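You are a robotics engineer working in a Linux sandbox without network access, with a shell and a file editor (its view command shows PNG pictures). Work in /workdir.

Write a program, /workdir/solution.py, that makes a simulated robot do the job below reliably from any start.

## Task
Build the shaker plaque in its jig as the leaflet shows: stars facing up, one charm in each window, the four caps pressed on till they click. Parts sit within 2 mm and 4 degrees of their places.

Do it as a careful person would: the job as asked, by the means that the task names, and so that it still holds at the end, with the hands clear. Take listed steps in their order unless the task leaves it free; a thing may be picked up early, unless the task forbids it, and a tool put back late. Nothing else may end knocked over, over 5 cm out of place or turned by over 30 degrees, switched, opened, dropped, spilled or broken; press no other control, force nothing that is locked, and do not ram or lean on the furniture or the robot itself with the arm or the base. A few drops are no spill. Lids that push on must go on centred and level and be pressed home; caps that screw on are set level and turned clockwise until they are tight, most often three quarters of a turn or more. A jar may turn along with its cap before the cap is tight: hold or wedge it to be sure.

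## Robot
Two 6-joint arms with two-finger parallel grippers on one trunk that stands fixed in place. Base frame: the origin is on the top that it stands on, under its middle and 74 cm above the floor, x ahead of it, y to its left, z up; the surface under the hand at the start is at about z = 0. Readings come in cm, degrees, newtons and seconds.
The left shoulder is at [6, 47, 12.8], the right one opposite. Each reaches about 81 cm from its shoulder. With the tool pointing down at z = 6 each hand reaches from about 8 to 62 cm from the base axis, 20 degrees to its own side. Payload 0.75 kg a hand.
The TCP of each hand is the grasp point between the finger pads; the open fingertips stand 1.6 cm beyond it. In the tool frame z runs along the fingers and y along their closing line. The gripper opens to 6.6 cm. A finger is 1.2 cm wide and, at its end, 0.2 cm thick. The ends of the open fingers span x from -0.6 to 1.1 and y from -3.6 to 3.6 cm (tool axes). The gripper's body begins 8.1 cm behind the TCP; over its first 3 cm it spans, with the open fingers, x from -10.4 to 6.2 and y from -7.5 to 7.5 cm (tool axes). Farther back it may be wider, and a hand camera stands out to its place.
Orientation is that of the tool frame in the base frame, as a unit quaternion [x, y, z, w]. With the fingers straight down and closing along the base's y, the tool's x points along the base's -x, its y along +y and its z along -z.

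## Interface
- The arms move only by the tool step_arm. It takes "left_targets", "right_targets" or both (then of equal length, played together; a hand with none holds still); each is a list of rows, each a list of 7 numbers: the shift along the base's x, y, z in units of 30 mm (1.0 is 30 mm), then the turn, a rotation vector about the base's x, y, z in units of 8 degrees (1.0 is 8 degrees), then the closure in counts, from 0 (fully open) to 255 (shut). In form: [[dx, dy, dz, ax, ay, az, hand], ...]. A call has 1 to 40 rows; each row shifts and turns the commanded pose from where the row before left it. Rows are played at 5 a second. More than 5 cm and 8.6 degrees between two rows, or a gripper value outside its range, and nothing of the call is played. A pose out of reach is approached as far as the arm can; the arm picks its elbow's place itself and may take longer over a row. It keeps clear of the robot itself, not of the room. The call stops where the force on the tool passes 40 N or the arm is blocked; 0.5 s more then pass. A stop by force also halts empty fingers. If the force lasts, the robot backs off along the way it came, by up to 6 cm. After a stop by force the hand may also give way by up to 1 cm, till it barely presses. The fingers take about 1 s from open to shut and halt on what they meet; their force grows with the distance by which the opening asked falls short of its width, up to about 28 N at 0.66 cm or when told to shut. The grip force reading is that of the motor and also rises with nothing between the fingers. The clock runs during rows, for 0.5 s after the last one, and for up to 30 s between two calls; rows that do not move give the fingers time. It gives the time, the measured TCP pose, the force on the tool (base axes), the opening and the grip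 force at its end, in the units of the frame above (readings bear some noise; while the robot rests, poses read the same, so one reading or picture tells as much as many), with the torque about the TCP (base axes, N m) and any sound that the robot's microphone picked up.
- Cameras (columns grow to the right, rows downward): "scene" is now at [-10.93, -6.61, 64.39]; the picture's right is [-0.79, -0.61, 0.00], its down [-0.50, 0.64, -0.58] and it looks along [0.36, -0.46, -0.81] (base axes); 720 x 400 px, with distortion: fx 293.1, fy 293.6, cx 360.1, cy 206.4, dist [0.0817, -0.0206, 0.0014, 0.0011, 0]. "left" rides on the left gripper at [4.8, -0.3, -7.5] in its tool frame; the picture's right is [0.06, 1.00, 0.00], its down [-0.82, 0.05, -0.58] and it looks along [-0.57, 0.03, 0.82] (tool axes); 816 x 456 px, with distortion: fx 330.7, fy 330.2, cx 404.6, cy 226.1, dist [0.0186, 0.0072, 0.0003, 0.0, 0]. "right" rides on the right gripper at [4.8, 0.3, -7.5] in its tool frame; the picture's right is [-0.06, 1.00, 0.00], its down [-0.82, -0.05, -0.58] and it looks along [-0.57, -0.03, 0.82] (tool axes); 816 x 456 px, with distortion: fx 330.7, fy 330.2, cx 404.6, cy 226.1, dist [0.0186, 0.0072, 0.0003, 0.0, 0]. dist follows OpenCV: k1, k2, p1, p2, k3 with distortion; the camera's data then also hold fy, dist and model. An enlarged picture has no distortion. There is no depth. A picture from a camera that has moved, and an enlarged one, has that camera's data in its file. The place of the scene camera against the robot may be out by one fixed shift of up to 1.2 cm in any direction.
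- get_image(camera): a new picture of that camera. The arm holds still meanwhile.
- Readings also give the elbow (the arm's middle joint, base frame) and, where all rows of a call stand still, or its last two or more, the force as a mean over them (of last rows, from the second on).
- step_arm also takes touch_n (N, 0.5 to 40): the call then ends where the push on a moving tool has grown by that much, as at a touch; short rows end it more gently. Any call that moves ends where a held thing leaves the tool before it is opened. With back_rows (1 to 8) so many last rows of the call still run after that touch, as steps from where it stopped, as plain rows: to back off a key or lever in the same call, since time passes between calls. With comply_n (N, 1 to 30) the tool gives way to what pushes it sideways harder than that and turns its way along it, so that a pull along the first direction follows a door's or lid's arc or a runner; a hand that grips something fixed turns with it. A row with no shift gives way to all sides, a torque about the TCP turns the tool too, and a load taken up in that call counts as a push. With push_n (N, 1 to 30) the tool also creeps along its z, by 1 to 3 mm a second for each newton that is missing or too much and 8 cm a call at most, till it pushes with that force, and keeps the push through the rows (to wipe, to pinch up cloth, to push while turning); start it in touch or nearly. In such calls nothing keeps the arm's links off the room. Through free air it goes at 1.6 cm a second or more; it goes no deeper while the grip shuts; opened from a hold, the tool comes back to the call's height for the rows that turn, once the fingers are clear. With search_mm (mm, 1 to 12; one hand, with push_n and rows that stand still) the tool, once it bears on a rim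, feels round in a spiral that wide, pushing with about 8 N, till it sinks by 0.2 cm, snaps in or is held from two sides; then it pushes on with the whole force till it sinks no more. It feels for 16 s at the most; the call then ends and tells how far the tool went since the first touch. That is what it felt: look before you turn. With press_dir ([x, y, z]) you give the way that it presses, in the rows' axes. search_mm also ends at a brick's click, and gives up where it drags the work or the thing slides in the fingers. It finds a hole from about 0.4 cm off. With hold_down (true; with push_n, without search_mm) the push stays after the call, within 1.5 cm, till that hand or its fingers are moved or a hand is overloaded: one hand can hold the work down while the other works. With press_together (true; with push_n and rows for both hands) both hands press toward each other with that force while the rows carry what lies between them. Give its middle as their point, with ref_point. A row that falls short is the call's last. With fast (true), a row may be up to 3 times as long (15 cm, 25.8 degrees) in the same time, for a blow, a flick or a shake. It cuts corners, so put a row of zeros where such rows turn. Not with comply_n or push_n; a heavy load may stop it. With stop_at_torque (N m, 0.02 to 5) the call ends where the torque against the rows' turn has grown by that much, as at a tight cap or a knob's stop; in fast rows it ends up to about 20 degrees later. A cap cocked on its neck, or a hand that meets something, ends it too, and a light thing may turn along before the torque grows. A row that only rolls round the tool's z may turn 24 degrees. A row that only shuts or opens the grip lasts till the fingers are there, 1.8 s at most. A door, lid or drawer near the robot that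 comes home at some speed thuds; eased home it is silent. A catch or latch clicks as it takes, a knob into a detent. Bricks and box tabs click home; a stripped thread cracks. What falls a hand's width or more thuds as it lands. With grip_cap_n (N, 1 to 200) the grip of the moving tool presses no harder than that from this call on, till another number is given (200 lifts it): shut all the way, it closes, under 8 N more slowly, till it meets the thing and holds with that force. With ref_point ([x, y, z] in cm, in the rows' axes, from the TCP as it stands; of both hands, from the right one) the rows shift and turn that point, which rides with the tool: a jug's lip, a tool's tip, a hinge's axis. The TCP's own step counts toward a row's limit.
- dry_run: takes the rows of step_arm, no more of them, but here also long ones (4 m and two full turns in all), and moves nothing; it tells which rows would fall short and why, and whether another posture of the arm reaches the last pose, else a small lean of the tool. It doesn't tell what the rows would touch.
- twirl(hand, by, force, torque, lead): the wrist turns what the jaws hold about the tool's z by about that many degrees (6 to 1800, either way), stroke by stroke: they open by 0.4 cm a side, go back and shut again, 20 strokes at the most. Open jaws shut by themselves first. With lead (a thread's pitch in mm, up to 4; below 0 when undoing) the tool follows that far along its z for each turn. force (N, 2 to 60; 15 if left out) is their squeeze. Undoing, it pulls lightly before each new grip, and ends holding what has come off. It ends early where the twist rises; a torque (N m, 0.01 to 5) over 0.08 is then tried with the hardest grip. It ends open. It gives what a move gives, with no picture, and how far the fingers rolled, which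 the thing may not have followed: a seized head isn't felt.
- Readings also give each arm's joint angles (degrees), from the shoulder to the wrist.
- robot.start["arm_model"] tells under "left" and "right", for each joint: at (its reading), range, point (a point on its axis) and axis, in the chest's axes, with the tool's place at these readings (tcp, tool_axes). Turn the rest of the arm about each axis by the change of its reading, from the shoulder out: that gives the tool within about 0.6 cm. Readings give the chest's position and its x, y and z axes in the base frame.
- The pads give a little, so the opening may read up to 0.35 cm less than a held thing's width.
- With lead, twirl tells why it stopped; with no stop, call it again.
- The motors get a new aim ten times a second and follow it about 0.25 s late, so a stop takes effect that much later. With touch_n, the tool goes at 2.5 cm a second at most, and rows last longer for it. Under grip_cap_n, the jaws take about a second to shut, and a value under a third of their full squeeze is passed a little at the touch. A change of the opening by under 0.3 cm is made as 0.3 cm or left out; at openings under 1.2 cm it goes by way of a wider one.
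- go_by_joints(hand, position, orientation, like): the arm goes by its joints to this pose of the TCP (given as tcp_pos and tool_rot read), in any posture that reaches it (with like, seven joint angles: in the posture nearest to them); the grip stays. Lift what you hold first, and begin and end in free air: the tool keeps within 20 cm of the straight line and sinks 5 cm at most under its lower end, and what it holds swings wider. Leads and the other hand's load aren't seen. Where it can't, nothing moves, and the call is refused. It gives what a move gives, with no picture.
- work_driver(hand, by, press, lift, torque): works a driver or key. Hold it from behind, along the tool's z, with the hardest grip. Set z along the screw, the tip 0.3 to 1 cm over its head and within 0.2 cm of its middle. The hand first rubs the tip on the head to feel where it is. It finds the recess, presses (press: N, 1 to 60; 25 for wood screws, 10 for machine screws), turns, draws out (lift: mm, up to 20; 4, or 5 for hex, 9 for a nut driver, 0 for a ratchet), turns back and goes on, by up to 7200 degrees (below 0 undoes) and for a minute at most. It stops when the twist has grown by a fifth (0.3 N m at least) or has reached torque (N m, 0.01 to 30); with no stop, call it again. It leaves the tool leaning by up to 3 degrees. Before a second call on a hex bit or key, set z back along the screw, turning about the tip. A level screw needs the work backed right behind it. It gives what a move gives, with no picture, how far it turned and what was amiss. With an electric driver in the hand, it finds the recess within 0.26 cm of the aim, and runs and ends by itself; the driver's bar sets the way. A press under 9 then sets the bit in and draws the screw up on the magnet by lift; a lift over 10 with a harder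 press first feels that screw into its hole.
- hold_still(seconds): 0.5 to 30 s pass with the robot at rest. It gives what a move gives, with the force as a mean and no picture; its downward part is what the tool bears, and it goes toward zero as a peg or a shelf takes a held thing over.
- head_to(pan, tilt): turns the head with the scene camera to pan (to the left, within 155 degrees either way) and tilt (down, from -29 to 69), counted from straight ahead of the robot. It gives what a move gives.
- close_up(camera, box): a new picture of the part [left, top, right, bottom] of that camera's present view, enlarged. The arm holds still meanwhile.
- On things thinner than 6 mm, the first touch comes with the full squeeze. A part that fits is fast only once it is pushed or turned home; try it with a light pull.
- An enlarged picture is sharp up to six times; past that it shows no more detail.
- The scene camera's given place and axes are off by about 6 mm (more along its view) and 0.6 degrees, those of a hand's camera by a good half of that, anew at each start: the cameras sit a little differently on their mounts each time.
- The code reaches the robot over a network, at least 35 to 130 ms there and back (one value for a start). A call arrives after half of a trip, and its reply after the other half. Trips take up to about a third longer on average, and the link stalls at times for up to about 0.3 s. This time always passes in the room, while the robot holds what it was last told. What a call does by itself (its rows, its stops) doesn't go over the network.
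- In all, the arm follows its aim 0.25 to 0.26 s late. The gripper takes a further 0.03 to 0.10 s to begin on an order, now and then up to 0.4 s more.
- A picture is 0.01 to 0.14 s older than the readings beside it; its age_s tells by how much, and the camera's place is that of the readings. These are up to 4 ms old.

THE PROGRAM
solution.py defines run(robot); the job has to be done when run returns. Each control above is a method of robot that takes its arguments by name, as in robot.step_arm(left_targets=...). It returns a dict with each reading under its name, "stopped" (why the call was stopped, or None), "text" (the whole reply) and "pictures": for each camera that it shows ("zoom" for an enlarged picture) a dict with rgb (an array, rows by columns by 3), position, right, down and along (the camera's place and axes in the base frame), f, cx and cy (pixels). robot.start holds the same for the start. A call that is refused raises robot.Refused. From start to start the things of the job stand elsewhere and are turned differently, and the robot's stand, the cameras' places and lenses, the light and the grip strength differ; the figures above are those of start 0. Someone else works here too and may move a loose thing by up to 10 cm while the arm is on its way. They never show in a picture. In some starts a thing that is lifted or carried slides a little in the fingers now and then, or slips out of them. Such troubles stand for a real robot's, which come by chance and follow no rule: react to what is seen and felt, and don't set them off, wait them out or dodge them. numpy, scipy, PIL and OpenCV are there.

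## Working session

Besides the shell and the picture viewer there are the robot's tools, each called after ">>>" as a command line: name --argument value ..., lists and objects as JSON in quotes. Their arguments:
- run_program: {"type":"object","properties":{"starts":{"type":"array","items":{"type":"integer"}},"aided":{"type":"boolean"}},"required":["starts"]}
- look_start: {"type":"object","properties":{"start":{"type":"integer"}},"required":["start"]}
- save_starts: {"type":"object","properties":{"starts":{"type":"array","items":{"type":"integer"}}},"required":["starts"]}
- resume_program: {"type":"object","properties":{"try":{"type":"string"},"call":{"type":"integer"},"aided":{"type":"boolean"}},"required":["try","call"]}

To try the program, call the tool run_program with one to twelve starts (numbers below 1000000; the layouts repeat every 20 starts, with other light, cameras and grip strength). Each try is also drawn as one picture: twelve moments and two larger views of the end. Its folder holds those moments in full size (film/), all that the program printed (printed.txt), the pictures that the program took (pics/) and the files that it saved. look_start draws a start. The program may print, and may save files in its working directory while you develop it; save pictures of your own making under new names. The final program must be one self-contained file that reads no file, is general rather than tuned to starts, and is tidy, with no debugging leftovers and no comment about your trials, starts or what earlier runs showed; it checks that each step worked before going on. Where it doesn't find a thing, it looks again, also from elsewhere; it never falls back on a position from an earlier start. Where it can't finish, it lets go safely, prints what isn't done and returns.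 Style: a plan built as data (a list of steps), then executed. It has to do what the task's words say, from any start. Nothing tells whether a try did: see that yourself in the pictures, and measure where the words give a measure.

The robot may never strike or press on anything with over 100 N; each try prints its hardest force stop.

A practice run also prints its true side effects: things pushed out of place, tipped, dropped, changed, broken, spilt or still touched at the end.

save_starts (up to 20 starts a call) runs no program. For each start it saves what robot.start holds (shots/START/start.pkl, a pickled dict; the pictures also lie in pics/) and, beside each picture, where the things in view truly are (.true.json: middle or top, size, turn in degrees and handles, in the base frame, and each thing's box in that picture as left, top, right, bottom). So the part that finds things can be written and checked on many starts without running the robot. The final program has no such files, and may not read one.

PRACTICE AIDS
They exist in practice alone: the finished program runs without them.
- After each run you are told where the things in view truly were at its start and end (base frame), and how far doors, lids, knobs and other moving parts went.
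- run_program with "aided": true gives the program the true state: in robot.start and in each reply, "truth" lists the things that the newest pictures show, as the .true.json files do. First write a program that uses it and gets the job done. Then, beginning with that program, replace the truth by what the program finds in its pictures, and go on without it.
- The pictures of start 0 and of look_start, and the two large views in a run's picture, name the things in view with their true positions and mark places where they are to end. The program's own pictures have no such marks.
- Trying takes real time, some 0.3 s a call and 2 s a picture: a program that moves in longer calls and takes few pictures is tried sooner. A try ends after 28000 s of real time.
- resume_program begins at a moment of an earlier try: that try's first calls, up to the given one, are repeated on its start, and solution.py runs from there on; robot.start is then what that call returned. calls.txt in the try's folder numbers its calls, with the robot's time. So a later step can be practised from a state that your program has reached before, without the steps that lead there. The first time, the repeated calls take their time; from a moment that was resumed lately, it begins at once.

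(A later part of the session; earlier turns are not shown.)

View /workdir/work/v227.png

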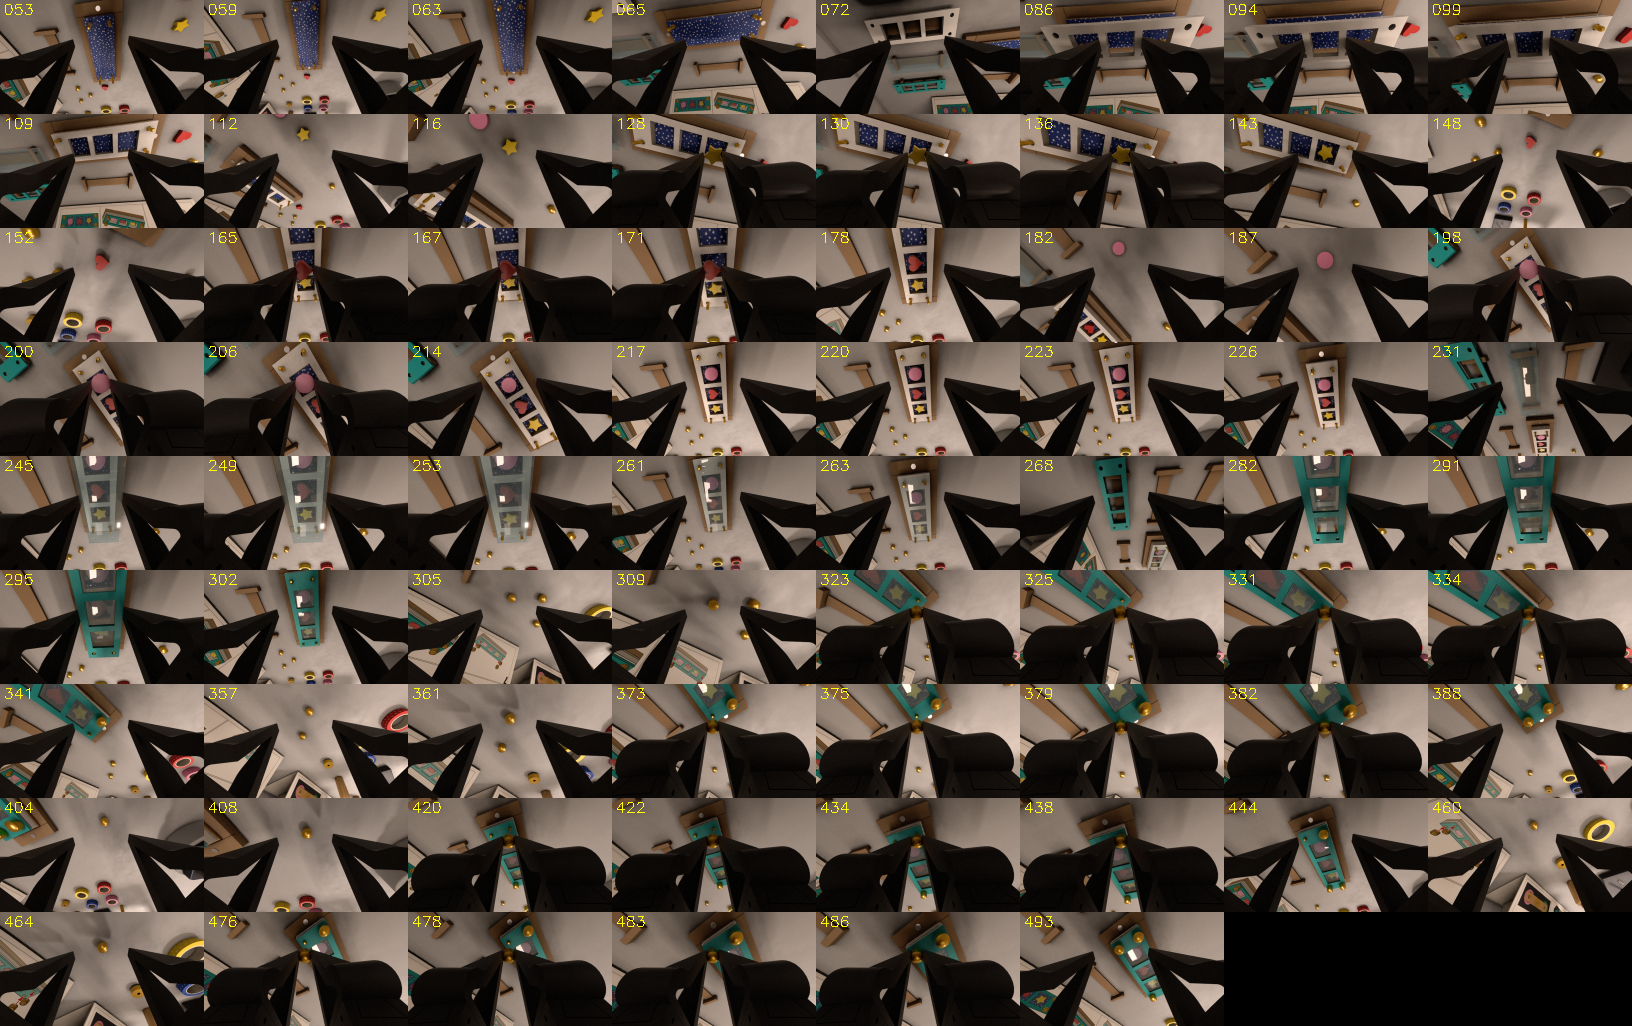

